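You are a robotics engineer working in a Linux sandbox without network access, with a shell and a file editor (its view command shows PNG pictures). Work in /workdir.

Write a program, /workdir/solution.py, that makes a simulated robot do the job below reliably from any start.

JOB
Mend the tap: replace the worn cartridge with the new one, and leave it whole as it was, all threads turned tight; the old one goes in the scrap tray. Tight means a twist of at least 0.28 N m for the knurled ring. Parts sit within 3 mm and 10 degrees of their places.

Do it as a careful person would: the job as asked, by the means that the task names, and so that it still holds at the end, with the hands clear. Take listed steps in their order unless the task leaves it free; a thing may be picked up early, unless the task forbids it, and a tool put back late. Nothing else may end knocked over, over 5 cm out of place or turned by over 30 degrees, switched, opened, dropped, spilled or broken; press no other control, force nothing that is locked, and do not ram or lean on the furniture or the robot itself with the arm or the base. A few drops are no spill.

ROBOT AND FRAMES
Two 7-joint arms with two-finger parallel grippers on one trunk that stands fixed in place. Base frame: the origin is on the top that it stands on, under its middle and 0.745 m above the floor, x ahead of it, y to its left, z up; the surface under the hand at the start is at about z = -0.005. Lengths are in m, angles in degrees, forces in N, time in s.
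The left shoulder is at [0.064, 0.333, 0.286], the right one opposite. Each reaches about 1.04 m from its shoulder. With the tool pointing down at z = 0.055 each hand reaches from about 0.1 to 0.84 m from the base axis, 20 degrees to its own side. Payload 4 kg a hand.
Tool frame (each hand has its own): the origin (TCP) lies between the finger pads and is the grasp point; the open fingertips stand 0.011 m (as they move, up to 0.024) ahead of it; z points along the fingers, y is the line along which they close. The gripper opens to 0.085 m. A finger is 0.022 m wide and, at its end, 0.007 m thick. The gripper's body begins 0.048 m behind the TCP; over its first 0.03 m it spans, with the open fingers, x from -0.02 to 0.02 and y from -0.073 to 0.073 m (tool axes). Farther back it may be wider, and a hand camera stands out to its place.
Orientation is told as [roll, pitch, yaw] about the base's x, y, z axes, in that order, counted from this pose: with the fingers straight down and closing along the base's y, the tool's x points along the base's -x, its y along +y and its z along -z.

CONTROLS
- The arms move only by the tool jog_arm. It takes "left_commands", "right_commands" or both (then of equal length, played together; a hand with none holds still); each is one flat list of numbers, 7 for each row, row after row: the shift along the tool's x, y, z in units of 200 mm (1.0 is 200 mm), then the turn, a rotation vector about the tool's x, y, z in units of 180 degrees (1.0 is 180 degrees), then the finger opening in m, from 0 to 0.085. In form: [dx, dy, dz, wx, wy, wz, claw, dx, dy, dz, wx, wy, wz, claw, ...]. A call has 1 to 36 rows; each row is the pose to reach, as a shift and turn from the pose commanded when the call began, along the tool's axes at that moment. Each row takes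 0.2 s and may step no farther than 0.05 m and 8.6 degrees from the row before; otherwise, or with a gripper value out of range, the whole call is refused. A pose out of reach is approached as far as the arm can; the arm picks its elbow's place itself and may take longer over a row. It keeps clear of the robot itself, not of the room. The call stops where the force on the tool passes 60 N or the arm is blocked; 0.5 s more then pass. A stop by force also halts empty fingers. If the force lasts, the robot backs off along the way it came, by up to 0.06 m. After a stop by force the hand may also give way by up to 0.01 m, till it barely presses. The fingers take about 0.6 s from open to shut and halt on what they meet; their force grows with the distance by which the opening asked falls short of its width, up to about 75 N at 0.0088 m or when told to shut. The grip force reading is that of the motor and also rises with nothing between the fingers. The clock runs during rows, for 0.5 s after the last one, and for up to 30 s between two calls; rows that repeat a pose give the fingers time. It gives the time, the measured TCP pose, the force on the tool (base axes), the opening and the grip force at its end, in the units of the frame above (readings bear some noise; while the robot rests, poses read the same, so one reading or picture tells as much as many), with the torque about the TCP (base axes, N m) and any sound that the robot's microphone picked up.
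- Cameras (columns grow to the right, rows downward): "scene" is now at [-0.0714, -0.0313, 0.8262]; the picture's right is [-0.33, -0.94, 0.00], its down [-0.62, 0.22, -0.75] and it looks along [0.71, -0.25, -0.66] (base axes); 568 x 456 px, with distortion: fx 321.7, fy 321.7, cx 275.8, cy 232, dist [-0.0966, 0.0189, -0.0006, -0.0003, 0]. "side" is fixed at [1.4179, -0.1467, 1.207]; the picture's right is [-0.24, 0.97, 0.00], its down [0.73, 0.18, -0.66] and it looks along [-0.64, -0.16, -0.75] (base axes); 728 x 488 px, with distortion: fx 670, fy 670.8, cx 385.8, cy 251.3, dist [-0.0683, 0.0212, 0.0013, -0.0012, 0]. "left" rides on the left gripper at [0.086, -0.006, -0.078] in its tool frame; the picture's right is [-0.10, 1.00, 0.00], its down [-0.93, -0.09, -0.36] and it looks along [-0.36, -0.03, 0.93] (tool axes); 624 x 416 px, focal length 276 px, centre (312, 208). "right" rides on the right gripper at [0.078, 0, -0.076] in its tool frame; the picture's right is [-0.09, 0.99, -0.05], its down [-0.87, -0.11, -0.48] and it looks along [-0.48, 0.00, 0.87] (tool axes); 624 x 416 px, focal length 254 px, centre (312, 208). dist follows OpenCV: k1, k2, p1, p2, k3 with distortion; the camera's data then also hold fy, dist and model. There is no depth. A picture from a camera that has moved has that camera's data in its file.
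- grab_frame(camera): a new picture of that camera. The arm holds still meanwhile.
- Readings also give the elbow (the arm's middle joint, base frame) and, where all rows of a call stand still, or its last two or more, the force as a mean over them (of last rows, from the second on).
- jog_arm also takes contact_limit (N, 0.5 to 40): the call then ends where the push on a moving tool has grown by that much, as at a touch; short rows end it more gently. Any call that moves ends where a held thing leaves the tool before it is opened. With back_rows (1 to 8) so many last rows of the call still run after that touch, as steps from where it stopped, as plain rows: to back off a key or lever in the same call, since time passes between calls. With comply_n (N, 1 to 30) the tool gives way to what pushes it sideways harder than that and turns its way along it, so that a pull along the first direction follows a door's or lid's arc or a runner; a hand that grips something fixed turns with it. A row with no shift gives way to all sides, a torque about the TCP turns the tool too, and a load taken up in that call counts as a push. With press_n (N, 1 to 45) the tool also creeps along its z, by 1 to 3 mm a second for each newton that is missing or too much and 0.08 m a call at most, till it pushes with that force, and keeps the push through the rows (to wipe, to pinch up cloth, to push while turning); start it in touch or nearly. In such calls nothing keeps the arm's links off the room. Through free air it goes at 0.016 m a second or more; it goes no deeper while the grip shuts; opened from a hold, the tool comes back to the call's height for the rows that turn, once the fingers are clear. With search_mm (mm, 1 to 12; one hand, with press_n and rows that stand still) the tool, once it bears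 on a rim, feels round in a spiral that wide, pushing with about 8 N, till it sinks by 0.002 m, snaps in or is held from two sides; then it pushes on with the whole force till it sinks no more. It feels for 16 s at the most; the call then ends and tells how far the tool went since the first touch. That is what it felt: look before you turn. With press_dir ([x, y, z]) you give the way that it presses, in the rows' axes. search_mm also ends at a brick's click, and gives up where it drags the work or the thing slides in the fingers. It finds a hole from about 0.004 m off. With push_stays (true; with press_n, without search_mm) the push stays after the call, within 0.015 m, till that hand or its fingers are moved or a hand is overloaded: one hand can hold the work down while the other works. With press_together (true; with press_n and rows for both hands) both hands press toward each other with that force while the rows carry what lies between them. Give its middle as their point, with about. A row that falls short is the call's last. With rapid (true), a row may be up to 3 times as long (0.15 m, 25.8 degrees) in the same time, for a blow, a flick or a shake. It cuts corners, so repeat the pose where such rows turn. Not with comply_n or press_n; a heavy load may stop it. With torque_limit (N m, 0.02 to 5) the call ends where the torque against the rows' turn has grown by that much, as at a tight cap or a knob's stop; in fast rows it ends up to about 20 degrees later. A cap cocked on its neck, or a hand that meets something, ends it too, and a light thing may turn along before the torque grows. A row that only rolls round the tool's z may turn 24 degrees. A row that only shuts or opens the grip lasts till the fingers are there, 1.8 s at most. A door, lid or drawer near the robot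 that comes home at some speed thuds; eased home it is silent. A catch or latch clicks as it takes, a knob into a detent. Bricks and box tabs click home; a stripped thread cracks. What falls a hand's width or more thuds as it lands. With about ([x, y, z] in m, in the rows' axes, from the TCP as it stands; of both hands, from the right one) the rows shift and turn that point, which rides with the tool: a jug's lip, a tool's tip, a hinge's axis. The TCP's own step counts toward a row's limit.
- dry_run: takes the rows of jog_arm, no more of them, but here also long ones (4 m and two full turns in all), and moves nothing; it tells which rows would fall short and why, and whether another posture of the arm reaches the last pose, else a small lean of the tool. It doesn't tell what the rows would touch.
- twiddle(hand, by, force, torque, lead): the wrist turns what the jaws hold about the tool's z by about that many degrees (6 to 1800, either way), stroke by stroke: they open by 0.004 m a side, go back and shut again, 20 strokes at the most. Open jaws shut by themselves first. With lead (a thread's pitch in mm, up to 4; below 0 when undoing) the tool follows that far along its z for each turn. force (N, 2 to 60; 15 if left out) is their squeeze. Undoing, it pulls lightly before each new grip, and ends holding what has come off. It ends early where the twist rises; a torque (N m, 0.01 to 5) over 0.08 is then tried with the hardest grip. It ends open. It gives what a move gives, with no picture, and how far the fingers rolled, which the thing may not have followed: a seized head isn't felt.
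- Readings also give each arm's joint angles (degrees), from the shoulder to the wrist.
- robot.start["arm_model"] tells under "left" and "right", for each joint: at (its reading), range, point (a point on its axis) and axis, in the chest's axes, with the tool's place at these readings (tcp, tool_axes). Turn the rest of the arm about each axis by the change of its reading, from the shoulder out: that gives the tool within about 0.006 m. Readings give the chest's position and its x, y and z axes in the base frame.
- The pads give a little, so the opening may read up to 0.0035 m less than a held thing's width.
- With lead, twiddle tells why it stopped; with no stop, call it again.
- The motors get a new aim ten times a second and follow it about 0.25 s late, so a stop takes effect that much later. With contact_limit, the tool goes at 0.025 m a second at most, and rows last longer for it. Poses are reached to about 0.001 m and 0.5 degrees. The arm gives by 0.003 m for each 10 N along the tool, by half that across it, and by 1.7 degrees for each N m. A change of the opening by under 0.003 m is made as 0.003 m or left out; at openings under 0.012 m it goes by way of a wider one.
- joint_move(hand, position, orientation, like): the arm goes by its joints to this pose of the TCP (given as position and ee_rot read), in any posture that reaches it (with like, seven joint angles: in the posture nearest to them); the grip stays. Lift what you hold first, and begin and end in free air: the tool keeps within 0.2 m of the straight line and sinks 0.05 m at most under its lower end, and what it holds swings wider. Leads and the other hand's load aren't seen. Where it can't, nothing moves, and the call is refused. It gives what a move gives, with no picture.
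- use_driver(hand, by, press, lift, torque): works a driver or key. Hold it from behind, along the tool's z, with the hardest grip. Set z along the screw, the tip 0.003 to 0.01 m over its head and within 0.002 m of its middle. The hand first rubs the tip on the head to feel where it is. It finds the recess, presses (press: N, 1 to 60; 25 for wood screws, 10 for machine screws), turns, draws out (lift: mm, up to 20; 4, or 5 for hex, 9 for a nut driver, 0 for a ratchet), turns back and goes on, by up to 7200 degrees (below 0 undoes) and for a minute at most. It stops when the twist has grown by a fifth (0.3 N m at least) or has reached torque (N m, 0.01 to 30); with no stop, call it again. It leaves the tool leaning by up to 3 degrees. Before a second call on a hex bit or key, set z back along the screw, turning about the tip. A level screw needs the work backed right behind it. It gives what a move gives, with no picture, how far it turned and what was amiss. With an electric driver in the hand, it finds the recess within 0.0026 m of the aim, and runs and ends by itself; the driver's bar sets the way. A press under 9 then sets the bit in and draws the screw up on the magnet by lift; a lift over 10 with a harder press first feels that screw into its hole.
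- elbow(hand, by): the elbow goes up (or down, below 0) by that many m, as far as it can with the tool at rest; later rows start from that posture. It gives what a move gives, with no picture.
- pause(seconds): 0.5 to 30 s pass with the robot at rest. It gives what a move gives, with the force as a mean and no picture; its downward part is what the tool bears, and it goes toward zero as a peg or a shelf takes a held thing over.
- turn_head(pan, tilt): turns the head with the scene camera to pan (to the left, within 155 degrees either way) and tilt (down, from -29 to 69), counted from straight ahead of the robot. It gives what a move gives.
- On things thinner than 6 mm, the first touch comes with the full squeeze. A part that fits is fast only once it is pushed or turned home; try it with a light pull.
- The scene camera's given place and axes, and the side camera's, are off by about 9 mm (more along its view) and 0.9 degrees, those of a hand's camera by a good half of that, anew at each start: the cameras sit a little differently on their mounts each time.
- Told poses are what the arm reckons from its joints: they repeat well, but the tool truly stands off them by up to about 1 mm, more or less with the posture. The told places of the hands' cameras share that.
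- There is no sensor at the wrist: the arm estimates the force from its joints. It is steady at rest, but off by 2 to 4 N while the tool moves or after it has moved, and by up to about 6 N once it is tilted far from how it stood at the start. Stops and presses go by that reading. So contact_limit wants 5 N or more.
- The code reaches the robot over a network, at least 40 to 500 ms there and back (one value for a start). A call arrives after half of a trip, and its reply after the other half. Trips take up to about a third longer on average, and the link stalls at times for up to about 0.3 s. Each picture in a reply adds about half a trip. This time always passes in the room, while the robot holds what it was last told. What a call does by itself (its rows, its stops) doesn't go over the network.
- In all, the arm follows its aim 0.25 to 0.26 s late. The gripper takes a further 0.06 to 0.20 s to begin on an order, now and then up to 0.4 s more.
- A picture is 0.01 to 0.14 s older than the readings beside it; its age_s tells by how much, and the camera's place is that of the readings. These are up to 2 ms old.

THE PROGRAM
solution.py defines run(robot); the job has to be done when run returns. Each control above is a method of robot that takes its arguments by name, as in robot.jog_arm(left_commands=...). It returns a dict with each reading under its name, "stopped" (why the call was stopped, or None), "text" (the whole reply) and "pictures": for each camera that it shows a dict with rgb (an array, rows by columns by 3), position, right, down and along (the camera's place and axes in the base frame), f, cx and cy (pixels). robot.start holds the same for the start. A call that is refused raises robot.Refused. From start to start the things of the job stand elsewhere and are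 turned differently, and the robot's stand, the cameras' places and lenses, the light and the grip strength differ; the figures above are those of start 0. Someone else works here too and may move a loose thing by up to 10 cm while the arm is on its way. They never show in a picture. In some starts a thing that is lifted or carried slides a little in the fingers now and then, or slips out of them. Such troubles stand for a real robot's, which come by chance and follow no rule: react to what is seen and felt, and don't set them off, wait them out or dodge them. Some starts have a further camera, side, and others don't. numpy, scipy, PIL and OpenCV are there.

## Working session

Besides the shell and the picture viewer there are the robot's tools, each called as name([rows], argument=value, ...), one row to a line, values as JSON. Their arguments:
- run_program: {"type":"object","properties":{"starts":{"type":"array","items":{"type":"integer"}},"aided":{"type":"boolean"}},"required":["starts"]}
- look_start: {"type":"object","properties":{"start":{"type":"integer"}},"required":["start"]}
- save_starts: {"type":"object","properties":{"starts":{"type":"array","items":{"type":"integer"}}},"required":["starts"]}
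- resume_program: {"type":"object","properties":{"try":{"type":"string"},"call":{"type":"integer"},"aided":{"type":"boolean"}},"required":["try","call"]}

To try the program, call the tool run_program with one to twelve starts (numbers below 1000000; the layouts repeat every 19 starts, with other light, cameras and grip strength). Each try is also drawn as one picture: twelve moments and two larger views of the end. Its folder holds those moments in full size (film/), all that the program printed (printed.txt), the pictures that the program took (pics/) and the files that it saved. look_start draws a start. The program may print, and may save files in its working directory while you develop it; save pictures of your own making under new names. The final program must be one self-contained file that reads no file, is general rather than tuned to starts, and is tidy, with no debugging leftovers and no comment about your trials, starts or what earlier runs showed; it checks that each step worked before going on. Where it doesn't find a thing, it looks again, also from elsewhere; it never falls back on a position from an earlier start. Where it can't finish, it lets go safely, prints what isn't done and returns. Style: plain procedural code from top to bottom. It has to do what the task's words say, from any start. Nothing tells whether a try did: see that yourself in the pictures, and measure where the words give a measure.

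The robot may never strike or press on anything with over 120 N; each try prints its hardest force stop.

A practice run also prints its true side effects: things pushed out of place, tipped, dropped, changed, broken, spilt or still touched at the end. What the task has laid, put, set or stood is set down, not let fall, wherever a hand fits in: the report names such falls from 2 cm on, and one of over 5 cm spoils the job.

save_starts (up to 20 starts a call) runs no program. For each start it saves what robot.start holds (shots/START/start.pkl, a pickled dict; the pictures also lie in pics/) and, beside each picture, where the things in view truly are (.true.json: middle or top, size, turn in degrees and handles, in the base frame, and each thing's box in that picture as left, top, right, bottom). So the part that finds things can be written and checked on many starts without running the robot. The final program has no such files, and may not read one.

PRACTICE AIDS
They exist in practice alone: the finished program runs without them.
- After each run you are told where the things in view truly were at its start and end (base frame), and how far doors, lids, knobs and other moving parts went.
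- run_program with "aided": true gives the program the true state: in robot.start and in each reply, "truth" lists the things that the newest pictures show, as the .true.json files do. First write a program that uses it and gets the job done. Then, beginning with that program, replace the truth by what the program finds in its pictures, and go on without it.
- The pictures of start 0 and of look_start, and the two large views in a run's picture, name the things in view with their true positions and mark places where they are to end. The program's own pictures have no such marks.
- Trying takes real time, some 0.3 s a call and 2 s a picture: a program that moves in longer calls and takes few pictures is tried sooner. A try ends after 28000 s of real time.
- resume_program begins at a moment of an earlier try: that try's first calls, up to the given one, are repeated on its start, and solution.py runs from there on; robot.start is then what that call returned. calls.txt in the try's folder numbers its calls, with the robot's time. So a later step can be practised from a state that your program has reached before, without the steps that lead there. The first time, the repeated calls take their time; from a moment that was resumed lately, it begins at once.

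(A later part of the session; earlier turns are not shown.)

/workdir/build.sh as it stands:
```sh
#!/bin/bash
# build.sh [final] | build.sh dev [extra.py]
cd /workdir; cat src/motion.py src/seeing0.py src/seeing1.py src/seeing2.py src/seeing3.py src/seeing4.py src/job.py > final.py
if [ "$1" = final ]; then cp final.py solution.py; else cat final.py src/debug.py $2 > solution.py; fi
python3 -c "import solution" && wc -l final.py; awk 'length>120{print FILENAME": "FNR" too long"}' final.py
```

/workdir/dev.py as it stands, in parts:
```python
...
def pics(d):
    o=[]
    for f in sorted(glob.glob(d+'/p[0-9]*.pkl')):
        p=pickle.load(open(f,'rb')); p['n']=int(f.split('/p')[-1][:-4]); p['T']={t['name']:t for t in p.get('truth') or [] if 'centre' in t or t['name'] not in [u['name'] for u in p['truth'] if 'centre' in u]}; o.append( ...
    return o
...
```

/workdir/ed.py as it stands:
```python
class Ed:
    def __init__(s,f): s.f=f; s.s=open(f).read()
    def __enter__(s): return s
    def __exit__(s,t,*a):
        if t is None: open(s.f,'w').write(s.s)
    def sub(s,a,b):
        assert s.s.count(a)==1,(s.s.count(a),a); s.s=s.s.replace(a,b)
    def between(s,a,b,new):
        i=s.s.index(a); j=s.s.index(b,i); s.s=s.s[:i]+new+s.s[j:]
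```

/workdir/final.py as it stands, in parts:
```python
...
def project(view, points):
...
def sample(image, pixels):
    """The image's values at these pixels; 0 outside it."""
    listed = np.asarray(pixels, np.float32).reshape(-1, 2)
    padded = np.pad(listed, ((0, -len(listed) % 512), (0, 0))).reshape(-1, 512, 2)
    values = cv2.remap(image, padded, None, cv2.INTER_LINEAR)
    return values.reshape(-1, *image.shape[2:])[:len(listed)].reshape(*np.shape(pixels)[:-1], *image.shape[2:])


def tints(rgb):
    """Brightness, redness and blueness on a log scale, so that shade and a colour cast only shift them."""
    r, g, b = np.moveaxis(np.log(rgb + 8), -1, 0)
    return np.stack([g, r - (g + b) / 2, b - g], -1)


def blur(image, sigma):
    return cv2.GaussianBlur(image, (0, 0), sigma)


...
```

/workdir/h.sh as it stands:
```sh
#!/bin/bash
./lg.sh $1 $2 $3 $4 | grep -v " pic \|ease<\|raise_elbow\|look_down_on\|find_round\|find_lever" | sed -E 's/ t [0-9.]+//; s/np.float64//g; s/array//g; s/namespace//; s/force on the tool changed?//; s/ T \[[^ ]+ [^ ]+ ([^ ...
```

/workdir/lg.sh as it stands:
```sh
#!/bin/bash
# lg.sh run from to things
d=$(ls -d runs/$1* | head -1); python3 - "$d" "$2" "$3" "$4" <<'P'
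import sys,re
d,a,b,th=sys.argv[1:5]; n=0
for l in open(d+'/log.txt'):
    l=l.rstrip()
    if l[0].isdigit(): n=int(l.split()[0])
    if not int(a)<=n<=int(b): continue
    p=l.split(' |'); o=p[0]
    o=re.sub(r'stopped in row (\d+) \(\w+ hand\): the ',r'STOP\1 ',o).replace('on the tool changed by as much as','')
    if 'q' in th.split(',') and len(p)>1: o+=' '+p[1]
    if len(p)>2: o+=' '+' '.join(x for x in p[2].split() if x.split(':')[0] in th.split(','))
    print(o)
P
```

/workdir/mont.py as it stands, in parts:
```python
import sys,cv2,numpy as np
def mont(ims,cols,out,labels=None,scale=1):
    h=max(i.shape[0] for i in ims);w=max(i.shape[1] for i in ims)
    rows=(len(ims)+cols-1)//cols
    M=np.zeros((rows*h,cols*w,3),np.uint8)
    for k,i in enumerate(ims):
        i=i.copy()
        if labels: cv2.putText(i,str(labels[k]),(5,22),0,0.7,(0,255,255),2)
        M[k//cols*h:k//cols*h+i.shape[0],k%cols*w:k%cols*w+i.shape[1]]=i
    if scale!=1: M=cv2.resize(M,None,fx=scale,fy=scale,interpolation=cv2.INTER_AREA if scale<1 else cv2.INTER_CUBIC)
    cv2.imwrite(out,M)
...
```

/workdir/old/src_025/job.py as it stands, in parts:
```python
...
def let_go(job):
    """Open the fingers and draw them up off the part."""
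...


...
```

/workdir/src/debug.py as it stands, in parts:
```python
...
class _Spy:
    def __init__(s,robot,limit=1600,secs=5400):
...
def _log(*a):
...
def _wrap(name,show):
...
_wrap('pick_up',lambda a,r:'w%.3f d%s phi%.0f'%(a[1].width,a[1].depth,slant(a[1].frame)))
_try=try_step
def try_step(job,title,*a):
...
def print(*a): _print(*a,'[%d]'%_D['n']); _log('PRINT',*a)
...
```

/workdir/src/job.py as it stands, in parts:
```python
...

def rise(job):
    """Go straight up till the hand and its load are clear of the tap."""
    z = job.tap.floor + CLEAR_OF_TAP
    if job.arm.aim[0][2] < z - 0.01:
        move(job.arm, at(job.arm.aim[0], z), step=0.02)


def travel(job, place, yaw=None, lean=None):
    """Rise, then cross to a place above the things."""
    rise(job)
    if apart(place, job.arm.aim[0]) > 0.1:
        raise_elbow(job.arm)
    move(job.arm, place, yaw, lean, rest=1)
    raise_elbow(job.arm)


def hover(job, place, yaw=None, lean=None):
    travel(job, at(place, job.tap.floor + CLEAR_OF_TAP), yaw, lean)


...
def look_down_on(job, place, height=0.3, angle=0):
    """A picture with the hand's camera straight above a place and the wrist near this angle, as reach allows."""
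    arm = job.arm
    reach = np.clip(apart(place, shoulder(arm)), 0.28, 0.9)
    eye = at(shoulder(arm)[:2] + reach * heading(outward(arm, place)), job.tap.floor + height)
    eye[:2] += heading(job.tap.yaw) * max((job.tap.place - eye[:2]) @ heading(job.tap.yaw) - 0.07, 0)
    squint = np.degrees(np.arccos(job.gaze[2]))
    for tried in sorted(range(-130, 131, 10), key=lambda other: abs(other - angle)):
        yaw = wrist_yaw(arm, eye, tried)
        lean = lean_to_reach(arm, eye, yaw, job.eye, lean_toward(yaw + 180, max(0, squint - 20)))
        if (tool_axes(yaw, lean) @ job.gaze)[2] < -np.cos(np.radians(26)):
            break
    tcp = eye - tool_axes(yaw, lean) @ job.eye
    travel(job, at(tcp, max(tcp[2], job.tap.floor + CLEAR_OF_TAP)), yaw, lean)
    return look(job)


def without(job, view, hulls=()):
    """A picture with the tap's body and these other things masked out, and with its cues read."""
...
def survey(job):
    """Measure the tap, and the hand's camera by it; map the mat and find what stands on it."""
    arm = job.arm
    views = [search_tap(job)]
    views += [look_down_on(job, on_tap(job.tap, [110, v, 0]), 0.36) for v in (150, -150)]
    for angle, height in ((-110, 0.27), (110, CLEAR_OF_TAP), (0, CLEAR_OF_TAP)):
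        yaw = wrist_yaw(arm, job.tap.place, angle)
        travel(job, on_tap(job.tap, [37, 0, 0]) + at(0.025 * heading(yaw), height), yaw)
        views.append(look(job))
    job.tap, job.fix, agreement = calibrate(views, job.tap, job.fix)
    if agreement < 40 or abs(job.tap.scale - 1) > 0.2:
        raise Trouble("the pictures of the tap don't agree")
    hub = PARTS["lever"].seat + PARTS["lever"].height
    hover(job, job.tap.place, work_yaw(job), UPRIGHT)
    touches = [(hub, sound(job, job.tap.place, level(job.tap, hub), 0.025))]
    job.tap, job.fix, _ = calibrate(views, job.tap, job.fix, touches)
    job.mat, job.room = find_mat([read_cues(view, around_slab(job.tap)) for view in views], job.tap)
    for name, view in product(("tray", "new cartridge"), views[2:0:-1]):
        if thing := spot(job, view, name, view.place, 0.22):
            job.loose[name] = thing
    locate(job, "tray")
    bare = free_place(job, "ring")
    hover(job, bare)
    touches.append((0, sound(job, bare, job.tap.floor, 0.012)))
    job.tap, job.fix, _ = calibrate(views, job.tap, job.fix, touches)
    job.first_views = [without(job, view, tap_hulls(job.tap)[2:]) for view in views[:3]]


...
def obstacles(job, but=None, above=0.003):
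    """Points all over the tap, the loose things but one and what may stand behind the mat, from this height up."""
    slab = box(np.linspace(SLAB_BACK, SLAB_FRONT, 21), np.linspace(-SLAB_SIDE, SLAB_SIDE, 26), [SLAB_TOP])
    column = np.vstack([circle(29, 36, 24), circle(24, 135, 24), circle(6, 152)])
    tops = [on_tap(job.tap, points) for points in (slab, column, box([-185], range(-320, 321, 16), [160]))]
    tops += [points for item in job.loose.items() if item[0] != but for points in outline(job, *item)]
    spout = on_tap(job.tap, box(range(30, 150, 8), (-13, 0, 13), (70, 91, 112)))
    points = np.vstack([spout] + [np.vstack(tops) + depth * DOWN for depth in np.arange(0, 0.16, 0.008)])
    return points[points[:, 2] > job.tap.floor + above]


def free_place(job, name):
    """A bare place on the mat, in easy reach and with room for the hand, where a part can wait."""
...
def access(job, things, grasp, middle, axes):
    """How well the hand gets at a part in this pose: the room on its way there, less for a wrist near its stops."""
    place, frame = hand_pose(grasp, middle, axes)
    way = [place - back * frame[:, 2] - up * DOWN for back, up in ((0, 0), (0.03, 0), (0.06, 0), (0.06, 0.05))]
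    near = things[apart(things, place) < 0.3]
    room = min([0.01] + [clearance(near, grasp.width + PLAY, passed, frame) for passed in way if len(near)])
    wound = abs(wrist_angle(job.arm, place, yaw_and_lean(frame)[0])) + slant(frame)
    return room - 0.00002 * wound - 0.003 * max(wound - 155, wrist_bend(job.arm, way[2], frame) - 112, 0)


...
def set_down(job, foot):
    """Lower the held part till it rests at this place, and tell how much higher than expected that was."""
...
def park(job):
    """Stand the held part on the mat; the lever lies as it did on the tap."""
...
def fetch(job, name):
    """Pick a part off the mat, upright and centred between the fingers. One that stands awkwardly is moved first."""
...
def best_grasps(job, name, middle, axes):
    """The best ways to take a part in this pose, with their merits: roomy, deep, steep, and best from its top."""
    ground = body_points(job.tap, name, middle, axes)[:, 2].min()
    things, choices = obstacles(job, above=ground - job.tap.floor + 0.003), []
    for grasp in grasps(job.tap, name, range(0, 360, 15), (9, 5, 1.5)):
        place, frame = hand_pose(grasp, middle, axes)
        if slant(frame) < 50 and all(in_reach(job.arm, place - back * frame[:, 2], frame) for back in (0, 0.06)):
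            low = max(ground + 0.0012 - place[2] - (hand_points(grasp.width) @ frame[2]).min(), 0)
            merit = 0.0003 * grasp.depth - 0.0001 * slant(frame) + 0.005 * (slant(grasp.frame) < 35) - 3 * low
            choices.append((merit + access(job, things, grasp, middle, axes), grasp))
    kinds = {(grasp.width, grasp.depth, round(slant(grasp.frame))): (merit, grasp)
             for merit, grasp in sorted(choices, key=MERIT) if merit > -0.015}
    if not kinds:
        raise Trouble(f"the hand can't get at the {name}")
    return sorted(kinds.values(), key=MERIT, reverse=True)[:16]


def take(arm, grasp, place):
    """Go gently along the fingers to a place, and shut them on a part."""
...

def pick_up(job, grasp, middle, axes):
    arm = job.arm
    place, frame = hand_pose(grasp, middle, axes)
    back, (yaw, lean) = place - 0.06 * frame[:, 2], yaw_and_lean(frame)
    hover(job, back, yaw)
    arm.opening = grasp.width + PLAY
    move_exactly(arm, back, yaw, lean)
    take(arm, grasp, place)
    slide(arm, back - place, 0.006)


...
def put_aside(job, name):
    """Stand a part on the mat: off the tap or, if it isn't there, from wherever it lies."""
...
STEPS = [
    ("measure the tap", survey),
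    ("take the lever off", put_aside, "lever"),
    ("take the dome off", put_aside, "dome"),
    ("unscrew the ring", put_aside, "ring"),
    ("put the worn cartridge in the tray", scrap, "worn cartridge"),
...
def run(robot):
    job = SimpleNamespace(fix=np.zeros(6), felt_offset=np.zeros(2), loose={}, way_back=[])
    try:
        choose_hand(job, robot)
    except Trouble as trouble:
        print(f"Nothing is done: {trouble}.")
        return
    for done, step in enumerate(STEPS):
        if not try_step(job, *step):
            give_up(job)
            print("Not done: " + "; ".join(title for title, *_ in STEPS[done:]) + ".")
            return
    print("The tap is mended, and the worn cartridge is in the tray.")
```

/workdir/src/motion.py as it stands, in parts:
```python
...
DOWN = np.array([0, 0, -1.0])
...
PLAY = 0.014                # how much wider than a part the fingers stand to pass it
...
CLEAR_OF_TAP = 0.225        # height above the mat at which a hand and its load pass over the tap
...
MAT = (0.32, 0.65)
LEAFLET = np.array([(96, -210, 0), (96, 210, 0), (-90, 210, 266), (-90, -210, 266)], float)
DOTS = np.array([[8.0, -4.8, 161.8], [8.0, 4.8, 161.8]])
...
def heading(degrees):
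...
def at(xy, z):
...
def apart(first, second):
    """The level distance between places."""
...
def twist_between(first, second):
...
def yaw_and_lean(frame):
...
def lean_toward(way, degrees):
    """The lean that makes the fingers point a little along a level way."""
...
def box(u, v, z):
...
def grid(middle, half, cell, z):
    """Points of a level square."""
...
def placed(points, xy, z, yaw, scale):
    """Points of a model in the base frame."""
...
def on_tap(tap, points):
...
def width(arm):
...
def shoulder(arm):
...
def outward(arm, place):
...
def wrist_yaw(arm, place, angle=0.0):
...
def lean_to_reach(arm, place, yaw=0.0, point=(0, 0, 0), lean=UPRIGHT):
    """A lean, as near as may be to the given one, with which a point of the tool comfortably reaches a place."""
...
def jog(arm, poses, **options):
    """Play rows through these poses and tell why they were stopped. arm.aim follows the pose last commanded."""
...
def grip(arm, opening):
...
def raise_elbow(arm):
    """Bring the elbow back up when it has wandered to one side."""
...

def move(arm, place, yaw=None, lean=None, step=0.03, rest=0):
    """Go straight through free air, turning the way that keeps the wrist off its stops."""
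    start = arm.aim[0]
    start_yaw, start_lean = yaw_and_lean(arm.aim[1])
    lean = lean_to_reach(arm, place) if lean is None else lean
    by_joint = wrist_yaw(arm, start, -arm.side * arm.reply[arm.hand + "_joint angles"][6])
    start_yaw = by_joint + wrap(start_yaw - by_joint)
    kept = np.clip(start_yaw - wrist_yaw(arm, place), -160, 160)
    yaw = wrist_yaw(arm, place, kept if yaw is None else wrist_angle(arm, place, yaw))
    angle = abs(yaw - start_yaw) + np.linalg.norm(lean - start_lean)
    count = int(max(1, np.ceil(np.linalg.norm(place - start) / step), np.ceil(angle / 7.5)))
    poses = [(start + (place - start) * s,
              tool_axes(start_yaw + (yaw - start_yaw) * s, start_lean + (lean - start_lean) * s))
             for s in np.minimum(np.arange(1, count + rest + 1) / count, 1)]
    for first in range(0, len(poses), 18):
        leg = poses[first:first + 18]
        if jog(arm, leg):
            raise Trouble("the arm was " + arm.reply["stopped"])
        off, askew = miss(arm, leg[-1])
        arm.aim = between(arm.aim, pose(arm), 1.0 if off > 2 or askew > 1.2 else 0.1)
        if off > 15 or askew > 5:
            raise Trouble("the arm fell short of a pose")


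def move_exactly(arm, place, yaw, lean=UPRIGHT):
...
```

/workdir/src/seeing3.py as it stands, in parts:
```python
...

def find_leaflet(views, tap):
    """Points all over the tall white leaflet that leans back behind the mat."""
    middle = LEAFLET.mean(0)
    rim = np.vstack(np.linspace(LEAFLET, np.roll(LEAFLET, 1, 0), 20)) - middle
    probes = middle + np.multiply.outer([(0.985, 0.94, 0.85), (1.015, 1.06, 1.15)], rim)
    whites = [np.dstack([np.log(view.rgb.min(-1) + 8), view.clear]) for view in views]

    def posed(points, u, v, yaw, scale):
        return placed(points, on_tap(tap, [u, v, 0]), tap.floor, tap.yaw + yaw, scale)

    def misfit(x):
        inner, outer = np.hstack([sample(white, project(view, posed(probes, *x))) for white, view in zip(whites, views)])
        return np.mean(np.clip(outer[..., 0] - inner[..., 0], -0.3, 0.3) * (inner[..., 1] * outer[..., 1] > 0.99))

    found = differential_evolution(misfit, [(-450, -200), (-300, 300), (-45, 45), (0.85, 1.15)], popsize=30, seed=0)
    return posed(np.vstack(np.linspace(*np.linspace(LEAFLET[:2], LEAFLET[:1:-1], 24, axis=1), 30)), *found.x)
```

```bash
cd /workdir && python3 - <<'E'
from ed import Ed
s=open('src/seeing3.py').read(); s=s[:s.index('def find_leaflet')]+'''def find_leaflet(views, tap):
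    """Points all over the tall leaflet that leans back behind the mat; its paper is cooler in tint than the bench."""
    middle = LEAFLET.mean(0)
    rim = np.vstack(np.linspace(LEAFLET[:3], LEAFLET[1:], 25)) - middle
    probes = middle + np.multiply.outer([(0.985, 0.96, 0.9), (1.015, 1.04, 1.1)], rim)
    maps = [(view, np.float32(np.dstack([tints(blur(view.rgb, 1)) @ [0, 1, -1], view.clear]))) for view in views]

    def posed(points, u, v, yaw, scale):
        return placed(points, on_tap(tap, [u, v, 0]), tap.floor, tap.yaw + yaw, scale)

    def misfit(x):
        inner, outer = np.hstack([sample(warmth, project(view, posed(probes, *x))) for view, warmth in maps])
        steps = (inner - outer)[inner[..., 1] * outer[..., 1] > 0.99, 0]
        return np.clip(steps, -0.2, 0.2).sum() / (len(steps) + 150)

    limits = [(-450, -200), (-300, 300), (-45, 45), (0.88, 1.12)]
    found = differential_evolution(misfit, limits, strategy="rand1bin", maxiter=150, popsize=30, seed=0, polish=False)
    return posed(np.vstack(np.linspace(*np.linspace(LEAFLET[:2], LEAFLET[:1:-1], 30, axis=1), 24)), *found.x)
'''
open('src/seeing3.py','w').write(s)
with Ed('src/motion.py') as e:
    e.sub('[(96, -210, 0), (96, 210, 0), (-90, 210, 266), (-90, -210, 266)]','[(-90, -210, 266), (96, -210, 0), (96, 210, 0), (-90, 210, 266)]')
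    e.sub('def move(arm, place, yaw=None, lean=None, step=0.03, rest=0):','def move(arm, place, yaw=None, lean=None, step=0.03, rest=0, **options):')
    e.sub('        if jog(arm, leg):','        if jog(arm, leg, **options):')
with Ed('src/job.py') as e:
    e.sub('''def rise(job):
    """Go straight up till the hand and its load are clear of the tap."""
    z = job.tap.floor + CLEAR_OF_TAP
    if job.arm.aim[0][2] < z - 0.01:
        move(job.arm, at(job.arm.aim[0], z), step=0.02)


def travel(job, place, yaw=None, lean=None):
    """Rise, then cross to a place above the things."""
    rise(job)
    if apart(place, job.arm.aim[0]) > 0.1:
        raise_elbow(job.arm)
    move(job.arm, place, yaw, lean, rest=1)
    raise_elbow(job.arm)


def hover(job, place, yaw=None, lean=None):
    travel(job, at(place, job.tap.floor + CLEAR_OF_TAP), yaw, lean)
''','''def headroom(job, *places):
    """The height at which the hand and its load are clear of the tap and the leaflet at all of these places."""
    gaps = apart(np.array(places)[:, None], job.leaflet)
    return np.max(job.leaflet[:, 2] + 0.15 - gaps, initial=job.tap.floor + CLEAR_OF_TAP)


def rise(job, *places):
    """Go straight up till the hand and its load are clear of things, here and at these other places."""
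    arm = job.arm
    high = at(arm.aim[0], headroom(job, arm.aim[0], *places))
    if arm.aim[0][2] < high[2] - 0.01:
        move(arm, high, lean=lean_to_reach(arm, high, lean=yaw_and_lean(arm.aim[1])[1]), step=0.02)


def travel(job, place, yaw=None, lean=None):
    """Rise, then cross to a place above the things."""
    arm, way = job.arm, np.linspace(job.arm.aim[0], place, 20)
    rise(job, *way)
    if apart(place, arm.aim[0]) > 0.1:
        raise_elbow(arm)
    if headroom(job, *way) > place[2] + 0.01:
        move(arm, at(place, headroom(job, *way)), yaw)
    move(arm, place, yaw, lean, rest=1)
    raise_elbow(arm)


def hover(job, place, yaw=None, lean=None):
    travel(job, at(place, headroom(job, place)), yaw, lean)
''')
    e.sub('''    travel(job, at(tcp, max(tcp[2], job.tap.floor + CLEAR_OF_TAP)), yaw, lean)
''','''    tcp[2] = max(tcp[2], headroom(job, tcp))
    travel(job, tcp, yaw, lean_to_reach(arm, tcp, lean=lean))
''')
    e.sub('''    for name, view in product(("tray", "new cartridge"), views[2:0:-1]):''','''    job.leaflet = find_leaflet([without(job, view) for view in views[:3]], job.tap)
    for name, view in product(("tray", "new cartridge"), views[2:0:-1]):''')
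    e.sub('''"""Points all over the tap, the loose things but one and what may stand behind the mat, from this height up."""''','''"""Points all over the tap, the leaflet and the loose things but one, from this height up."""''')
    e.sub('''(slab, column, box([-185], range(-320, 321, 16), [160]))]''','''(slab, column)]''')
    e.sub('''np.vstack([spout] + [np.vstack(tops)''','''np.vstack([spout, job.leaflet] + [np.vstack(tops)''')
    e.sub('''    way = [place - back * frame[:, 2] - up * DOWN for back, up in ((0, 0), (0.03, 0), (0.06, 0), (0.06, 0.05))]
''','''    way = [place - back * frame[:, 2] for back in (0, 0.03, 0.06)]
    way += [way[2] - up * DOWN for up in (0.05, 0.1, 0.16)]
''')
    e.sub('''            choices.append((merit + access(job, things, grasp, middle, axes), grasp))
''','''            merit -= 0.005 * sum(np.linalg.norm(twist_between(frame, failed)) < 40 for failed in job.failed_ways)
            choices.append((merit + access(job, things, grasp, middle, axes), grasp))
''')
    e.sub('''def pick_up(job, grasp, middle, axes):
    arm = job.arm
''','''def pick_up(job, grasp, middle, axes):
    """Come down gently on a part in this pose and lift it. If that fails, the next try prefers another way."""
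    arm = job.arm
''')
    e.sub('''    hover(job, back, yaw)
    arm.opening = grasp.width + PLAY
    move_exactly(arm, back, yaw, lean)
    take(arm, grasp, place)
''','''    high = at(back, headroom(job, back))
    job.failed_ways.append(frame)
    travel(job, high, yaw, lean_to_reach(arm, high, lean=lean))
    arm.opening = grasp.width + PLAY
    move(arm, back, yaw, lean, contact_limit=15)
    move_exactly(arm, back, yaw, lean)
    take(arm, grasp, place)
    job.failed_ways.clear()
''')
    e.sub('''    job = SimpleNamespace(fix=np.zeros(6), felt_offset=np.zeros(2), loose={}, way_back=[])
''','''    job = SimpleNamespace(fix=np.zeros(6), felt_offset=np.zeros(2), leaflet=np.zeros((0, 3)), loose={},
                          way_back=[], failed_ways=[])
''')
E
./build.sh dev; cat mkres.py; cat e7.py
```

```text
1891 final.py
import pickle,sys,numpy as np,lzma,base64
run,k,end=sys.argv[1],int(sys.argv[2]),int(sys.argv[3]); st=pickle.load(open(f'runs/{run}/state{k}.pkl','rb'))
if len(sys.argv)>4: exec(sys.argv[4])
for v in st['first_views']: v.rgb=None; v.cues={'edge':np.float32(np.round(v.cues['edge']*8)/8)}
z=base64.b85encode(lzma.compress(pickle.dumps(st))); open('/workdir/tmp/res.py','w').write('\nimport lzma,base64\n_RESUME=(%d,lzma.decompress(base64.b85decode(%r)),%d)\n'%(k,z,end))

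import random
def _drop(job,name):
    rng=_D.setdefault('rng',random.Random(int(job.tap.scale*1e6))); arm=job.arm
    put_aside(job,name); fetch(job,name); p=free_place(job,name); y=wrist_yaw(arm,p); hover(job,p,y)
    o=outward(arm,p); side=rng.choice([-1,1])
    move(arm,at(p,0.22),y,lean_toward(o+90*side,rng.choice([55,70])),rest=1)
    grip(arm,width(arm)+0.012); _log('DROP',name); hover(job,p,y)
STEPS[2:]=[s for k,n in enumerate(('lever','lever','lever')) for s in (('drop %d'%k,_drop,n),('recover %d'%k,put_aside,n))]
_Spy.__init__.__defaults__=(600,2400)
```

```bash
cd /workdir && python3 - <<'E'
from ed import Ed
with Ed('src/job.py') as e:
    e.sub('''    eye[:2] += heading(job.tap.yaw) * max((job.tap.place - eye[:2]) @ heading(job.tap.yaw) - 0.07, 0)
''','')
with Ed('src/debug.py') as e:
    e.sub("_try=try_step","_wrap('find_leaflet',lambda a,r:r.mean(0))\n_try=try_step")
E
cat > e8.py <<'E'

import random
def _drop(job,name,kind):
    rng=_D.setdefault('rng',random.Random(int(job.tap.scale*1e6))); arm=job.arm
    put_aside(job,name); fetch(job,name)
    if kind=='side':
        p=free_place(job,name); y=wrist_yaw(arm,p); hover(job,p,y); o=outward(arm,p)
        move(arm,at(p,0.22),y,lean_toward(o+90*rng.choice([-1,1]),rng.choice([55,70])),rest=1)
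        grip(arm,width(arm)+0.012); _log('DROP',name); hover(job,p,y); return
    P=grid(job.tap.place,0.4,0.01,0).reshape(-1,3)[:,:2]; foot=job.leaflet[job.leaflet[:,2]<job.tap.floor+0.005]
    dl=cKDTree(job.leaflet[:,:2]).query(P)[0]; df=cKDTree(foot[:,:2]).query(P)[0]; dm=cKDTree(job.mat[:,:2]).query(P)[0]; r=apart(P,shoulder(arm))
    ok=(dl>0.05)&(df<0.075)&(dm>0.02)&(r>0.2)&(r<0.5)&(abs(P[:,1])<0.33)
    if not ok.any(): park(job); return
    p=P[ok][np.argsort(r[ok])[0 if kind=='corner' else ok.sum()//2]]
    set_down(job,at(p,job.tap.floor-0.003)); let_go(arm); _log('DROP',name,p); rise(job)
STEPS[3:]=[s for k,(n,kind) in enumerate((('lever','corner'),('dome','foot'),('lever','side'))) for s in (('drop %d'%k,_drop,n,kind),('recover %d'%k,put_aside,n))]
_Spy.__init__.__defaults__=(800,3000)
E
./build.sh dev e8.py
```

```text
1890 final.py
```

run_program(starts=[119,105,106,107,109,111], aided=true)

```text
start 119: the program ran to its end; ended at 779 s after 394 calls; force stops 0; side effects: none; picture: runs/038_start119/film.png
truly, at the start (base frame, m): new cartridge middle [0.603, 0.009, 0.032], turned 114.0 degrees; chrome dome middle [0.506, -0.113, 0.121], turned 78.0 degrees; tap lever middle [0.537, -0.12, 0.147], turned 78.0 degrees; scrap tray top [0.515, 0.108, 0.0], turned -75.0 degrees; tap leaflet middle [0.232, 0.046, 0.127], turned 68.0 degrees; scrap tray middle [0.515, 0.108, 0.007], turned -75.0 degrees; mixer tap middle [0.54, -0.121, 0.054], turned 78.0 degrees
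truly, at the end (base frame, m): new cartridge middle [0.603, 0.009, 0.032], turned 114.0 degrees; knurled ring middle [0.505, -0.115, 0.114], turned 78.0 degrees; chrome dome middle [0.424, -0.37, 0.007], turned -159.0 degrees; tap lever middle [0.522, -0.3, 0.011], turned 79.0 degrees; worn cartridge middle [0.507, -0.116, 0.11], turned 78.0 degrees; scrap tray top [0.515, 0.108, 0.0], turned -75.0 degrees; tap repair board middle [0.547, -0.139, -0.007], turned 76.0 degrees; mixer tap middle [0.539, -0.122, 0.054], turned 78.0 degrees; scrap tray middle [0.515, 0.108, 0.007], turned -75.0 degrees; tap leaflet middle [0.232, 0.046, 0.127], turned 68.0 degrees
Trying to take the dome off: the dome does not stand where it was put. [129]
The tap is mended, and the worn cartridge is in the tray. [394]

start 105: the program ran to its end; ended at 602 s after 286 calls; force stops 0; side effects: none; picture: runs/038_start105/film.png
truly, at the start (base frame, m): new cartridge middle [0.713, 0.048, 0.035], turned -65.0 degrees; chrome dome middle [0.497, -0.096, 0.121], turned 70.0 degrees; tap lever middle [0.526, -0.106, 0.147], turned 70.0 degrees; scrap tray top [0.597, 0.095, 0.004], turned -83.0 degrees; tap leaflet middle [0.231, -0.022, 0.117], turned 79.0 degrees; scrap tray middle [0.597, 0.095, 0.011], turned -83.0 degrees; mixer tap middle [0.529, -0.107, 0.056], turned 70.0 degrees
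truly, at the end (base frame, m): new cartridge middle [0.713, 0.048, 0.035], turned -65.0 degrees; knurled ring middle [0.497, -0.096, 0.115], turned 70.0 degrees; chrome dome middle [0.594, -0.295, 0.01], turned -140.0 degrees; tap lever middle [0.463, -0.266, 0.014], turned 70.0 degrees; worn cartridge middle [0.498, -0.096, 0.111], turned 70.0 degrees; scrap tray top [0.597, 0.095, 0.004], turned -83.0 degrees; mixer tap middle [0.529, -0.107, 0.056], turned 70.0 degrees; tap repair board middle [0.553, -0.134, -0.003], turned 76.0 degrees; tap leaflet middle [0.231, -0.022, 0.117], turned 79.0 degrees; scrap tray middle [0.597, 0.095, 0.011], turned -83.0 degrees
The tap is mended, and the worn cartridge is in the tray. [286]

start 106: the program ran to its end; ended at 165 s after 98 calls; force stops 0; side effects: none; picture: runs/038_start106/film.png
truly, at the start (base frame, m): new cartridge middle [0.626, -0.351, 0.037], turned 28.0 degrees; chrome dome middle [0.353, -0.412, 0.129], turned 46.0 degrees; tap lever middle [0.377, -0.435, 0.157], turned 46.0 degrees; scrap tray top [0.515, -0.238, 0.004], turned 47.0 degrees; tap leaflet middle [0.283, -0.109, 0.129], turned 42.0 degrees; mixer tap middle [0.379, -0.437, 0.059], turned 46.0 degrees; tap repair board middle [0.395, -0.47, -0.003], turned 37.0 degrees
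truly, at the end (base frame, m): new cartridge middle [0.626, -0.351, 0.037], turned 28.0 degrees; chrome dome middle [0.353, -0.412, 0.129], turned 46.0 degrees; tap lever middle [0.536, -0.416, 0.015], turned 12.0 degrees; worn cartridge middle [0.353, -0.414, 0.119], turned 46.0 degrees; scrap tray top [0.515, -0.239, 0.004], turned 47.0 degrees; mixer tap middle [0.379, -0.438, 0.059], turned 46.0 degrees; tap repair board middle [0.395, -0.471, -0.003], turned 37.0 degrees; scrap tray middle [0.515, -0.239, 0.011], turned 47.0 degrees; tap leaflet middle [0.283, -0.109, 0.129], turned 42.0 degrees
Trying to take the lever off: the lever slipped. [69]
Trying to get clear: the arm fell short of a pose. [71]
Trying to take the lever off: the arm fell short of a pose. [86]
Trying to get clear: the arm fell short of a pose. [88]
Trying to take the lever off: the arm fell short of a pose. [89]
Trying to get clear: the arm fell short of a pose. [91]
Trying to take the lever off: the arm fell short of a pose. [92]
Trying to get clear: the arm fell short of a pose. [94]
Trying to take the lever off: the arm fell short of a pose. [95]
Trying to take the lever off: the arm fell short of a pose. [97]
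Not done: take the lever off; take the dome off; drop 0; recover 0; drop 1; recover 1; drop 2; recover 2. [98]

start 107: the program ran to its end; ended at 683 s after 372 calls; force stops 0; side effects: none; picture: runs/038_start107/film.png
truly, at the start (base frame, m): new cartridge middle [0.62, 0.225, 0.043], turned 19.0 degrees; chrome dome middle [0.542, 0.034, 0.134], turned 94.0 degrees; tap lever middle [0.575, 0.037, 0.162], turned 94.0 degrees; scrap tray top [0.484, 0.226, 0.01], turned -172.0 degrees; tap leaflet middle [0.246, 0.025, 0.136], turned 97.0 degrees; scrap tray middle [0.484, 0.226, 0.017], turned -172.0 degrees; mixer tap middle [0.577, 0.037, 0.065], turned 94.0 degrees; tap repair board middle [0.587, 0.038, 0.003], turned 94.0 degrees
truly, at the end (base frame, m): new cartridge middle [0.62, 0.225, 0.043], turned 19.0 degrees; knurled ring middle [0.542, 0.034, 0.128], turned -156.0 degrees; chrome dome middle [0.663, 0.347, 0.017], turned 35.0 degrees; tap lever middle [0.495, 0.345, 0.021], turned 118.0 degrees; worn cartridge middle [0.543, 0.034, 0.124], turned 94.0 degrees; scrap tray top [0.485, 0.21, 0.01], turned -174.0 degrees; scrap tray middle [0.485, 0.21, 0.017], turned -174.0 degrees; mixer tap middle [0.578, 0.037, 0.065], turned 94.0 degrees; tap repair board middle [0.587, 0.038, 0.003], turned 94.0 degrees; tap leaflet middle [0.245, 0.018, 0.136], turned 97.0 degrees
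Trying to recover 2: the fingers missed the lever. [316]
The tap is mended, and the worn cartridge is in the tray. [372]

start 109: the program ran to its end; ended at 533 s after 282 calls; force stops 0; side effects: none; picture: runs/038_start109/film.png
truly, at the start (base frame, m): new cartridge middle [0.609, 0.098, 0.035], turned 101.0 degrees; chrome dome middle [0.496, -0.106, 0.118], turned 70.0 degrees; tap lever middle [0.524, -0.116, 0.143], turned 70.0 degrees; scrap tray top [0.506, 0.113, 0.006], turned -41.0 degrees; scrap tray middle [0.506, 0.113, 0.012], turned -41.0 degrees; tap leaflet middle [0.224, -0.014, 0.129], turned 74.0 degrees; mixer tap middle [0.527, -0.117, 0.055], turned 70.0 degrees; tap repair board middle [0.53, -0.143, -0.001], turned 77.0 degrees
truly, at the end (base frame, m): new cartridge middle [0.609, 0.098, 0.035], turned 101.0 degrees; knurled ring middle [0.496, -0.105, 0.113], turned -123.0 degrees; chrome dome middle [0.594, -0.3, 0.011], turned -120.0 degrees; tap lever middle [0.446, -0.269, 0.015], turned 66.0 degrees; worn cartridge middle [0.497, -0.106, 0.109], turned 70.0 degrees; scrap tray top [0.506, 0.113, 0.006], turned -41.0 degrees; tap repair board middle [0.53, -0.143, -0.001], turned 77.0 degrees; mixer tap middle [0.527, -0.117, 0.055], turned 70.0 degrees; tap leaflet middle [0.224, -0.014, 0.129], turned 74.0 degrees; scrap tray middle [0.506, 0.113, 0.012], turned -41.0 degrees
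The tap is mended, and the worn cartridge is in the tray. [282]

start 111: the program ran to its end; ended at 550 s after 289 calls; force stops 0; side effects: none; picture: runs/038_start111/film.png
truly, at the start (base frame, m): new cartridge middle [0.343, 0.23, 0.038], turned 81.0 degrees; chrome dome middle [0.437, 0.253, 0.129], turned 117.0 degrees; tap lever middle [0.466, 0.268, 0.157], turned 117.0 degrees; scrap tray top [0.336, 0.45, 0.005], turned 19.0 degrees; tap leaflet middle [0.212, 0.058, 0.131], turned 115.0 degrees; mixer tap middle [0.469, 0.269, 0.06], turned 117.0 degrees; scrap tray middle [0.336, 0.45, 0.012], turned 19.0 degrees; tap repair board middle [0.477, 0.255, -0.002], turned 126.0 degrees
truly, at the end (base frame, m): new cartridge middle [0.343, 0.23, 0.038], turned 81.0 degrees; knurled ring middle [0.437, 0.253, 0.123], turned 160.0 degrees; chrome dome middle [0.553, 0.005, 0.012], turned -4.0 degrees; tap lever middle [0.565, 0.118, 0.016], turned 117.0 degrees; worn cartridge middle [0.438, 0.254, 0.119], turned 117.0 degrees; scrap tray top [0.336, 0.45, 0.005], turned 19.0 degrees; tap repair board middle [0.477, 0.255, -0.002], turned 126.0 degrees; mixer tap middle [0.469, 0.269, 0.06], turned 117.0 degrees; tap leaflet middle [0.212, 0.058, 0.131], turned 115.0 degrees; scrap tray middle [0.336, 0.45, 0.012], turned 19.0 degrees
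The tap is mended, and the worn cartridge is in the tray. [289]
```

```bash
cd /workdir && ./h.sh 038_start106 62 98 leve,q 230; sed -n 1,400p runs/038_start106/log.txt | grep "^[78][0-9] " | grep "look_down\|elbow" | cut -c1-220
```

```text
62 slide<creep<touch_down [397.2 -362.4 56.2] [25.6 -23.5 -175.4] F [0.2 -0.8 6.9] T-0.23 w 0.0   q 50 74 -8 34 -28 65 -51 leve:376,-435,157/46/0
63 slide<press<hold_tap_down [397.4 -362.7 56.1] [26.0 -23.5 -175.7] F [-1.8 3.2 16.4] T-0.24 w 0.0   q 49 74 -8 34 -28 65 -50 leve:377,-435,157/46/0
64 slide<press<hold_tap_down [397.4 -362.7 56.1] [26.3 -23.5 -175.8] F [-4.7 9.7 27.1] T-0.23 w 0.0   q 49 74 -8 35 -28 64 -50 leve:377,-435,157/46/0
65 slide<press<hold_tap_down [397.5 -362.7 56.0] [26.4 -23.5 -175.9] F [-6.5 13.7 34.1] T-0.25 w 0.0   q 49 74 -8 35 -28 64 -50 leve:377,-435,157/46/0
66 slide<press<hold_tap_down [397.5 -362.8 56.0] [26.5 -23.6 -176.0] F [-7.1 15.2 36.5] T-0.27 w 0.0   q 49 74 -8 35 -28 64 -50 leve:377,-435,157/46/0
67 slide<press<hold_tap_down [397.6 -362.8 56.0] [26.5 -23.6 -176.0] F [-7.8 16.5 39.0] T-0.26 w 0.0   q 49 74 -8 35 -28 64 -50 leve:377,-435,157/46/0
68 slide<pull<draw_out [352.4 -412.4 189.0] [-0.3 0.3 135.7] F [-3.3 0.0 -1.6] T-0.04 w 0.0 STOP18 held thing left the tool(M) {'heard': 'pop'} q 8 9 28 123 -5 50 -22 leve:531,-430,28/13/46
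69 check_hold<slide<pull [352.4 -412.4 189.1] [-0.3 0.3 135.7] F [-3.4 0.0 -1.6] T-0.05 w 0.0   q 8 9 28 123 -5 50 -22 leve:536,-416,15/12/0
## PRINT Trying to take the lever off: the lever slipped.
71 move<release_tap<get_clear [397.2 -362.8 90.8] [26.6 -23.5 -176.1] F [-1.4 -2.8 0.1] T-0.24 w 0.0   q 49 71 -8 34 -28 67 -52 leve:536,-416,15/12/0
## PRINT Trying to get clear: the arm fell short of a pose.
72 move<rise<travel [352.0 -412.2 225.9] [1.6 -3.4 135.8] F [-1.9 -1.1 -1.4] T-0.26 w 0.0   q 8 8 28 115 -4 62 -23 leve:536,-416,15/12/0
73 move<travel<hover [352.3 -411.3 225.0] [-0.2 -0.2 135.8] F [-1.5 1.1 -1.8] T-0.07 w 0.0   q 9 5 27 118 -3 57 -24 leve:536,-416,15/12/0
## track_slab (place=([ 0.3519, -0.4128]), yaw=(-44.0916), floor=(-0.0001), scale=(1.0315))
75 move<take_off<put_aside [351.9 -412.5 224.9] [-0.2 -0.2 135.7] F [-1.2 0.7 -0.8] T0.02 w 56.4   q 9 5 27 118 -3 57 -24 leve:536,-416,15/12/0
76 move<come_over<take_off [351.9 -413.4 202.0] [-0.2 -0.2 135.7] F [-1.9 -0.5 -0.8] T0.17 w 56.4   q 8 8 27 121 -5 53 -22 leve:536,-416,15/12/0
77 slide<creep<touch_down [352.0 -412.9 167.6] [-0.2 -0.2 135.7] F [-2.4 -0.7 -0.9] T0.07 w 56.4   q 6 11 27 124 -7 46 -19 leve:536,-416,15/12/0
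78 move<move_exactly<squeeze [352.0 -412.8 167.6] [-0.2 -0.2 135.7] F [-2.4 -0.7 -0.8] T0.07 w 56.4   q 6 11 27 124 -7 46 -19 leve:536,-416,15/12/0
79 grip<squeeze<take_off [352.1 -412.7 167.7] [0.2 -0.1 136.2] F [-1.4 -1.3 -0.8] T-0.07 w 9.3   q 7 11 27 124 -7 46 -20 leve:536,-416,15/12/0
80 grip<let_go<take_off [352.1 -412.7 167.6] [0.2 -0.1 136.2] F [-1.0 -1.1 -0.9] T-0.08 w 23.2   q 7 11 27 124 -7 46 -20 leve:536,-416,15/12/0
81 slide<let_go<take_off [351.9 -412.9 208.0] [0.2 0.0 136.2] F [-3.0 0.2 0.3] T-0.37 w 23.2   q 8 7 27 120 -4 54 -23 leve:536,-416,15/12/0
82 move<rise<find_fallen [351.9 -412.4 225.0] [1.8 -3.4 136.2] F [-0.2 -1.1 -2.1] T-0.29 w 23.2   q 8 8 27 115 -4 62 -23 leve:536,-416,15/12/0
## spot ('new cartridge', (place=([ 0.6248, -0.35  ]), yaw=(298.0264)))
86 move<travel<hover [531.3 -325.9 224.6] [-0.1 8.4 -179.2] F [-2.3 -0.3 0.1] T0.21 w 85.3  {'right hand out of reach approached as far as the arm can': 'row 1 (row 1: the arm would meet the other arm; short by 0.024 m and 6.0 deg
## PRINT Trying to take the lever off: the arm fell short of a pose.
88 move<release_tap<get_clear [397.2 -362.9 90.8] [26.6 -23.6 -176.1] F [-0.6 -0.4 1.3] T-0.19 w 0.0  {'left hand out of reach approached as far as the arm can': 'row 1 (row 1: the arm would meet the other arm; short by 0.024 m an
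## PRINT Trying to get clear: the arm fell short of a pose.
89 move<travel<hover [531.3 -325.9 224.6] [-0.1 8.4 -179.2] F [-2.3 -0.3 0.1] T0.21 w 85.3  {'right hand out of reach approached as far as the arm can': 'row 1 (row 1: the arm would meet the other arm; short by 0.025 m and 6.0 deg
## PRINT Trying to take the lever off: the arm fell short of a pose.
91 move<release_tap<get_clear [397.2 -362.9 90.8] [26.6 -23.6 -176.1] F [-0.7 -0.3 1.2] T-0.17 w 0.0  {'left hand out of reach approached as far as the arm can': 'row 1 (row 1: the arm would meet the other arm; short by 0.028 m an
## PRINT Trying to get clear: the arm fell short of a pose.
92 move<travel<hover [531.3 -325.9 224.6] [-0.1 8.4 -179.2] F [-2.3 -0.4 0.1] T0.21 w 85.3  {'right hand out of reach approached as far as the arm can': 'row 1 (row 1: the arm would meet the other arm; short by 0.025 m and 6.0 deg
## PRINT Trying to take the lever off: the arm fell short of a pose.
94 move<release_tap<get_clear [397.2 -362.9 90.8] [26.6 -23.6 -176.1] F [-0.7 -0.3 1.3] T-0.18 w 0.0  {'left hand out of reach approached as far as the arm can': 'row 1 (row 1: the arm would meet the other arm; short by 0.03 m and
## PRINT Trying to get clear: the arm fell short of a pose.
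95 move<travel<hover [531.3 -325.9 224.6] [-0.1 8.4 -179.2] F [-2.3 -0.3 0.1] T0.22 w 85.3  {'right hand out of reach approached as far as the arm can': 'row 1 (row 1: the arm would meet the other arm; short by 0.025 m and 6.0 deg
## PRINT Trying to take the lever off: the arm fell short of a pose.
97 move<travel<hover [531.3 -325.9 224.6] [-0.1 8.4 -179.2] F [-2.2 -0.3 0.1] T0.22 w 85.3  {'right hand out of reach approached as far as the arm can': 'row 1 (row 1: the arm would meet the other arm; short by 0.025 m and 6.0 deg
## PRINT Trying to take the lever off: the arm fell short of a pose.
## PRINT Not done: take the lever off; take the dome off; drop 0; recover 0; drop 1; recover 1; drop 2; recover 2.
## END pop real 243
83 move<travel<look_down_on t 153.8 [556.4 -345.5 223.8] [-0.1 8.2 178.3] F [0.3 -2.5 0.0] T [0.27 0.03 0.04] w 85.3   |q 8 24 14 93 -8 56 7 |new:626,-351,37/28/0 knur:353,-412,124/-91/0 chro:353,-412,129/46/0 leve:536,-
84 pic right look<look_down_on<locate
85 move<travel<look_down_on t 155.0 [531.8 -324.7 224.2] [-0.1 8.4 -178.7] F [-2.9 -1.8 0.1] T [0.21 -0.55 0.1] w 85.3  {'right hand out of reach approached as far as the arm can': 'row 2 (row 2: the arm would meet the o
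```

```bash
cd /workdir && for r in 119 105 107 109 111; do echo == $r; grep "DROP\|STAGE\|pick_up\b.*phi\|## examine\|leaflet" runs/038_start$r/log.txt | sed -E 's/np.float64//g; s/array//g; s/## //; s/, \(\[.*\]\), \(\[.*$//' | cut -c1-70 | tr '\n' '|'; echo; done; python3 - <<'E'
from dev import *
last=None
for p in pics('runs/038_start107'):
    c=[p['T'].get(k,{}).get('centre') for k in('tap leaflet',)]
    if c[0] and c!=last: print(p['n'],c); last=c
    elif c[0]: print(p['n'],end=' ')
E
```

```text
== 119
STAGE measure the tap 6 |find_leaflet [0.2368 0.0429 0.1347]|STAGE take the lever off 34 |STAGE take the dome off 81 pop|examine ('dome', (0.24)|pick_up w0.048 d5 phi0|STAGE drop 0 180 pop|DROP lever [ 0.2458 -0.2556]|STAGE recover 0 202 |examine ('lever', (0.32)|pick_up w0.020 d9 phi15|STAGE drop 1 250 |DROP dome [ 0.3455 -0.1362]|STAGE recover 1 274 |examine ('dome', (0.25)|pick_up w0.048 d5 phi0|STAGE drop 2 326 |DROP lever|STAGE recover 2 342 thud|examine ('lever', (0.24)|pick_up w0.041 d9 phi0|
== 105
STAGE measure the tap 6 |find_leaflet [ 0.2368 -0.0235  0.125 ]|STAGE take the lever off 34 |STAGE take the dome off 52 pop|STAGE drop 0 70 pop|DROP lever [ 0.2575 -0.2957]|STAGE recover 0 91 |examine ('lever', (0.32)|pick_up w0.019 d9 phi15|STAGE drop 1 143 |DROP dome [ 0.3574 -0.1459]|STAGE recover 1 168 |examine ('dome', (0.25)|pick_up w0.046 d5 phi0|STAGE drop 2 222 |DROP lever|STAGE recover 2 238 thud|examine ('lever', (0.28)|pick_up w0.040 d9 phi0|
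== 107
STAGE measure the tap 6 |find_leaflet [0.2525 0.0267 0.1437]|STAGE take the lever off 34 |STAGE take the dome off 52 pop|STAGE drop 0 98 pop|DROP lever [0.2718 0.3044]|STAGE recover 0 120 |examine ('lever', (0.02)|examine ('lever', (0.17)|pick_up w0.020 d9 phi15|STAGE drop 1 182 |DROP dome [0.3918 0.2444]|STAGE recover 1 207 |examine ('dome', (0.16)|pick_up w0.049 d9 phi15|STAGE drop 2 257 |DROP lever|STAGE recover 2 274 thud|examine ('lever', (0.18)|examine ('lever', (0.19)|pick_up w0.020 d1.5 phi0|
== 109
STAGE measure the tap 6 |find_leaflet [ 0.2308 -0.0175  0.1356]|STAGE take the lever off 34 |STAGE take the dome off 52 pop|STAGE drop 0 72 pop|DROP lever [ 0.2664 -0.3167]|STAGE recover 0 92 |examine ('lever', (0.22)|pick_up w0.019 d9 phi15|STAGE drop 1 144 |DROP dome [ 0.3261 -0.2265]|STAGE recover 1 167 |examine ('dome', (0.2)|pick_up w0.045 d1.5 phi15|STAGE drop 2 216 |DROP lever|STAGE recover 2 232 thud|examine ('lever', (0.19)|pick_up w0.038 d9 phi15|
== 111
STAGE measure the tap 7 |find_leaflet [0.217  0.0628 0.1383]|STAGE take the lever off 35 |STAGE take the dome off 56 pop|STAGE drop 0 75 pop|DROP lever [0.3361 0.1531]|STAGE recover 0 95 |examine ('lever', (0.17)|pick_up w0.042 d9 phi15|STAGE drop 1 146 |DROP dome [0.3962 0.043 ]|STAGE recover 1 169 |examine ('dome', (0.22)|pick_up w0.049 d5 phi0|STAGE drop 2 222 |DROP lever|STAGE recover 2 240 thud|examine ('lever', (0.16)|pick_up w0.020 d9 phi15|
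8 [[0.246, 0.025, 0.136]]
10 12 14 17 19 28 37 52 55 101 104 123 [[0.245, 0.018, 0.136]]
135 137 139 141 143 145 158 161 164 182 209 221 223 225 227 229 231 233 235 237 239 241 260 263 276 290 292 294 296 298 300 304 306 308 321 335 337 339 341 343 345 349 351 353 372 
```

```bash
cd /workdir && grep "^\(4[6-9]\|5[0-9]\|6[01]\|7[01]\|88\) " runs/038_start106/log.txt | sed -E 's/ \|[a-z]+:.*//; s/ t [0-9.]+//; s/ T \[[^]]*\]//' | cut -c1-520; grep "^7[01] " runs/038_start106/calls.txt
```

```text
46 slide<pull<draw_out [352.6 -412.3 167.7] [-0.2 0.3 135.7] F [-2.0 1.3 -0.5] w 42.8 stopped in row 5 (right hand): the force on the tool changed  |q 7 11 27 125 -7 45 -20
47 slide<ease<pull [352.6 -412.3 167.7] [-0.3 0.3 135.7] F [-0.8 3.2 -0.9] w 42.8   |q 7 11 27 125 -7 45 -20
48 slide<pull<draw_out [352.6 -412.3 167.7] [-0.3 0.3 135.7] F [-2.3 1.0 -0.6] w 42.8 stopped in row 5 (right hand): the force on the tool changed  |q 7 11 27 125 -7 45 -20
49 slide<ease<pull [352.5 -412.3 167.7] [-0.4 0.3 135.8] F [-1.0 3.0 -0.9] w 42.8   |q 7 11 27 125 -8 45 -19
50 slide<pull<draw_out [352.5 -412.3 167.6] [-0.4 0.3 135.8] F [-2.4 0.9 -0.8] w 42.8 stopped in row 5 (right hand): the force on the tool changed  |q 7 11 27 125 -8 45 -19
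51 slide<ease<pull [352.5 -412.3 167.6] [-0.4 0.3 135.8] F [-1.0 3.0 -0.9] w 42.8   |q 7 11 27 125 -8 45 -19
52 slide<swing<hold_tap_down [59.9 779.9 449.9] [-0.2 0.2 -90.1] F [2.7 -0.6 2.1] w 0.0   |q -89 20 3 56 -1 104 1
53 swing<hold_tap_down<draw_out [328.7 690.9 449.8] [0.0 0.0 -126.8] F [-0.6 1.0 1.7] w 0.0   |q -54 20 -0 55 0 104 0
54 swing<hold_tap_down<draw_out [491.1 458.6 450.0] [-0.3 0.0 -163.3] F [-0.3 1.7 2.0] w 0.0   |q -16 20 0 55 0 105 0
55 swing<hold_tap_down<draw_out [482.9 176.2 450.0] [0.1 -0.2 159.9] F [0.6 2.3 0.1] w 0.0   |q 19 20 -1 55 0 105 0
56 move<hold_tap_down<draw_out [461.0 -297.1 379.0] [39.3 -17.0 -176.0] F [0.7 -1.5 2.3] w 0.0   |q 40 49 -9 34 -30 77 -54
57 hold_tap_down<draw_out<take_off [461.1 -297.1 380.1] [39.5 -17.0 -176.0] F [0.8 -2.1 3.5] w 0.0  {'left hand out of reach approached as far as the arm can': 'row 1'} |q 40 48 -9 34 -30 76 -54
58 move<hold_tap_down<draw_out [460.1 -298.6 128.8] [26.0 -23.7 -175.5] F [-1.5 -0.4 3.1] w 0.0   |q 42 68 -8 34 -28 74 -48
59 hold_tap_down<draw_out<take_off [459.6 -298.2 128.8] [26.0 -23.7 -175.5] F [1.1 -0.4 2.8] w 0.0  {'left hand out of reach approached as far as the arm can': 'row 1'} |q 42 68 -8 34 -28 74 -48
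60 move<hold_tap_down<draw_out [396.9 -362.4 60.1] [25.4 -23.5 -175.4] F [0.4 -0.5 3.0] w 0.0   |q 50 74 -8 34 -28 66 -51
61 slide<creep<touch_down [397.1 -362.4 56.2] [25.4 -23.5 -175.3] F [0.8 -1.5 5.3] w 0.0 stopped in row 6 (left hand): the force on the tool changed   |q 50 74 -8 34 -28 65 -51
70 slide<ease<release_tap [397.4 -362.8 86.1] [26.6 -23.5 -176.1] F [-1.4 -1.8 1.5] w 0.0   |q 49 71 -8 34 -28 66 -51
71 move<release_tap<get_clear [397.2 -362.8 90.8] [26.6 -23.5 -176.1] F [-1.4 -2.8 0.1] w 0.0   |q 49 71 -8 34 -28 67 -52
88 move<release_tap<get_clear [397.2 -362.9 90.8] [26.6 -23.6 -176.1] F [-0.6 -0.4 1.3] w 0.0  {'left hand out of reach approached as far as the arm can': 'row 1 (row 1: the arm would meet the other arm; short by 0.024 m and 0.0 degrees)'} |q 49 71 -8 34 -28 67 -52
70 137.2 s jog_arm
71 137.9 s jog_arm
```

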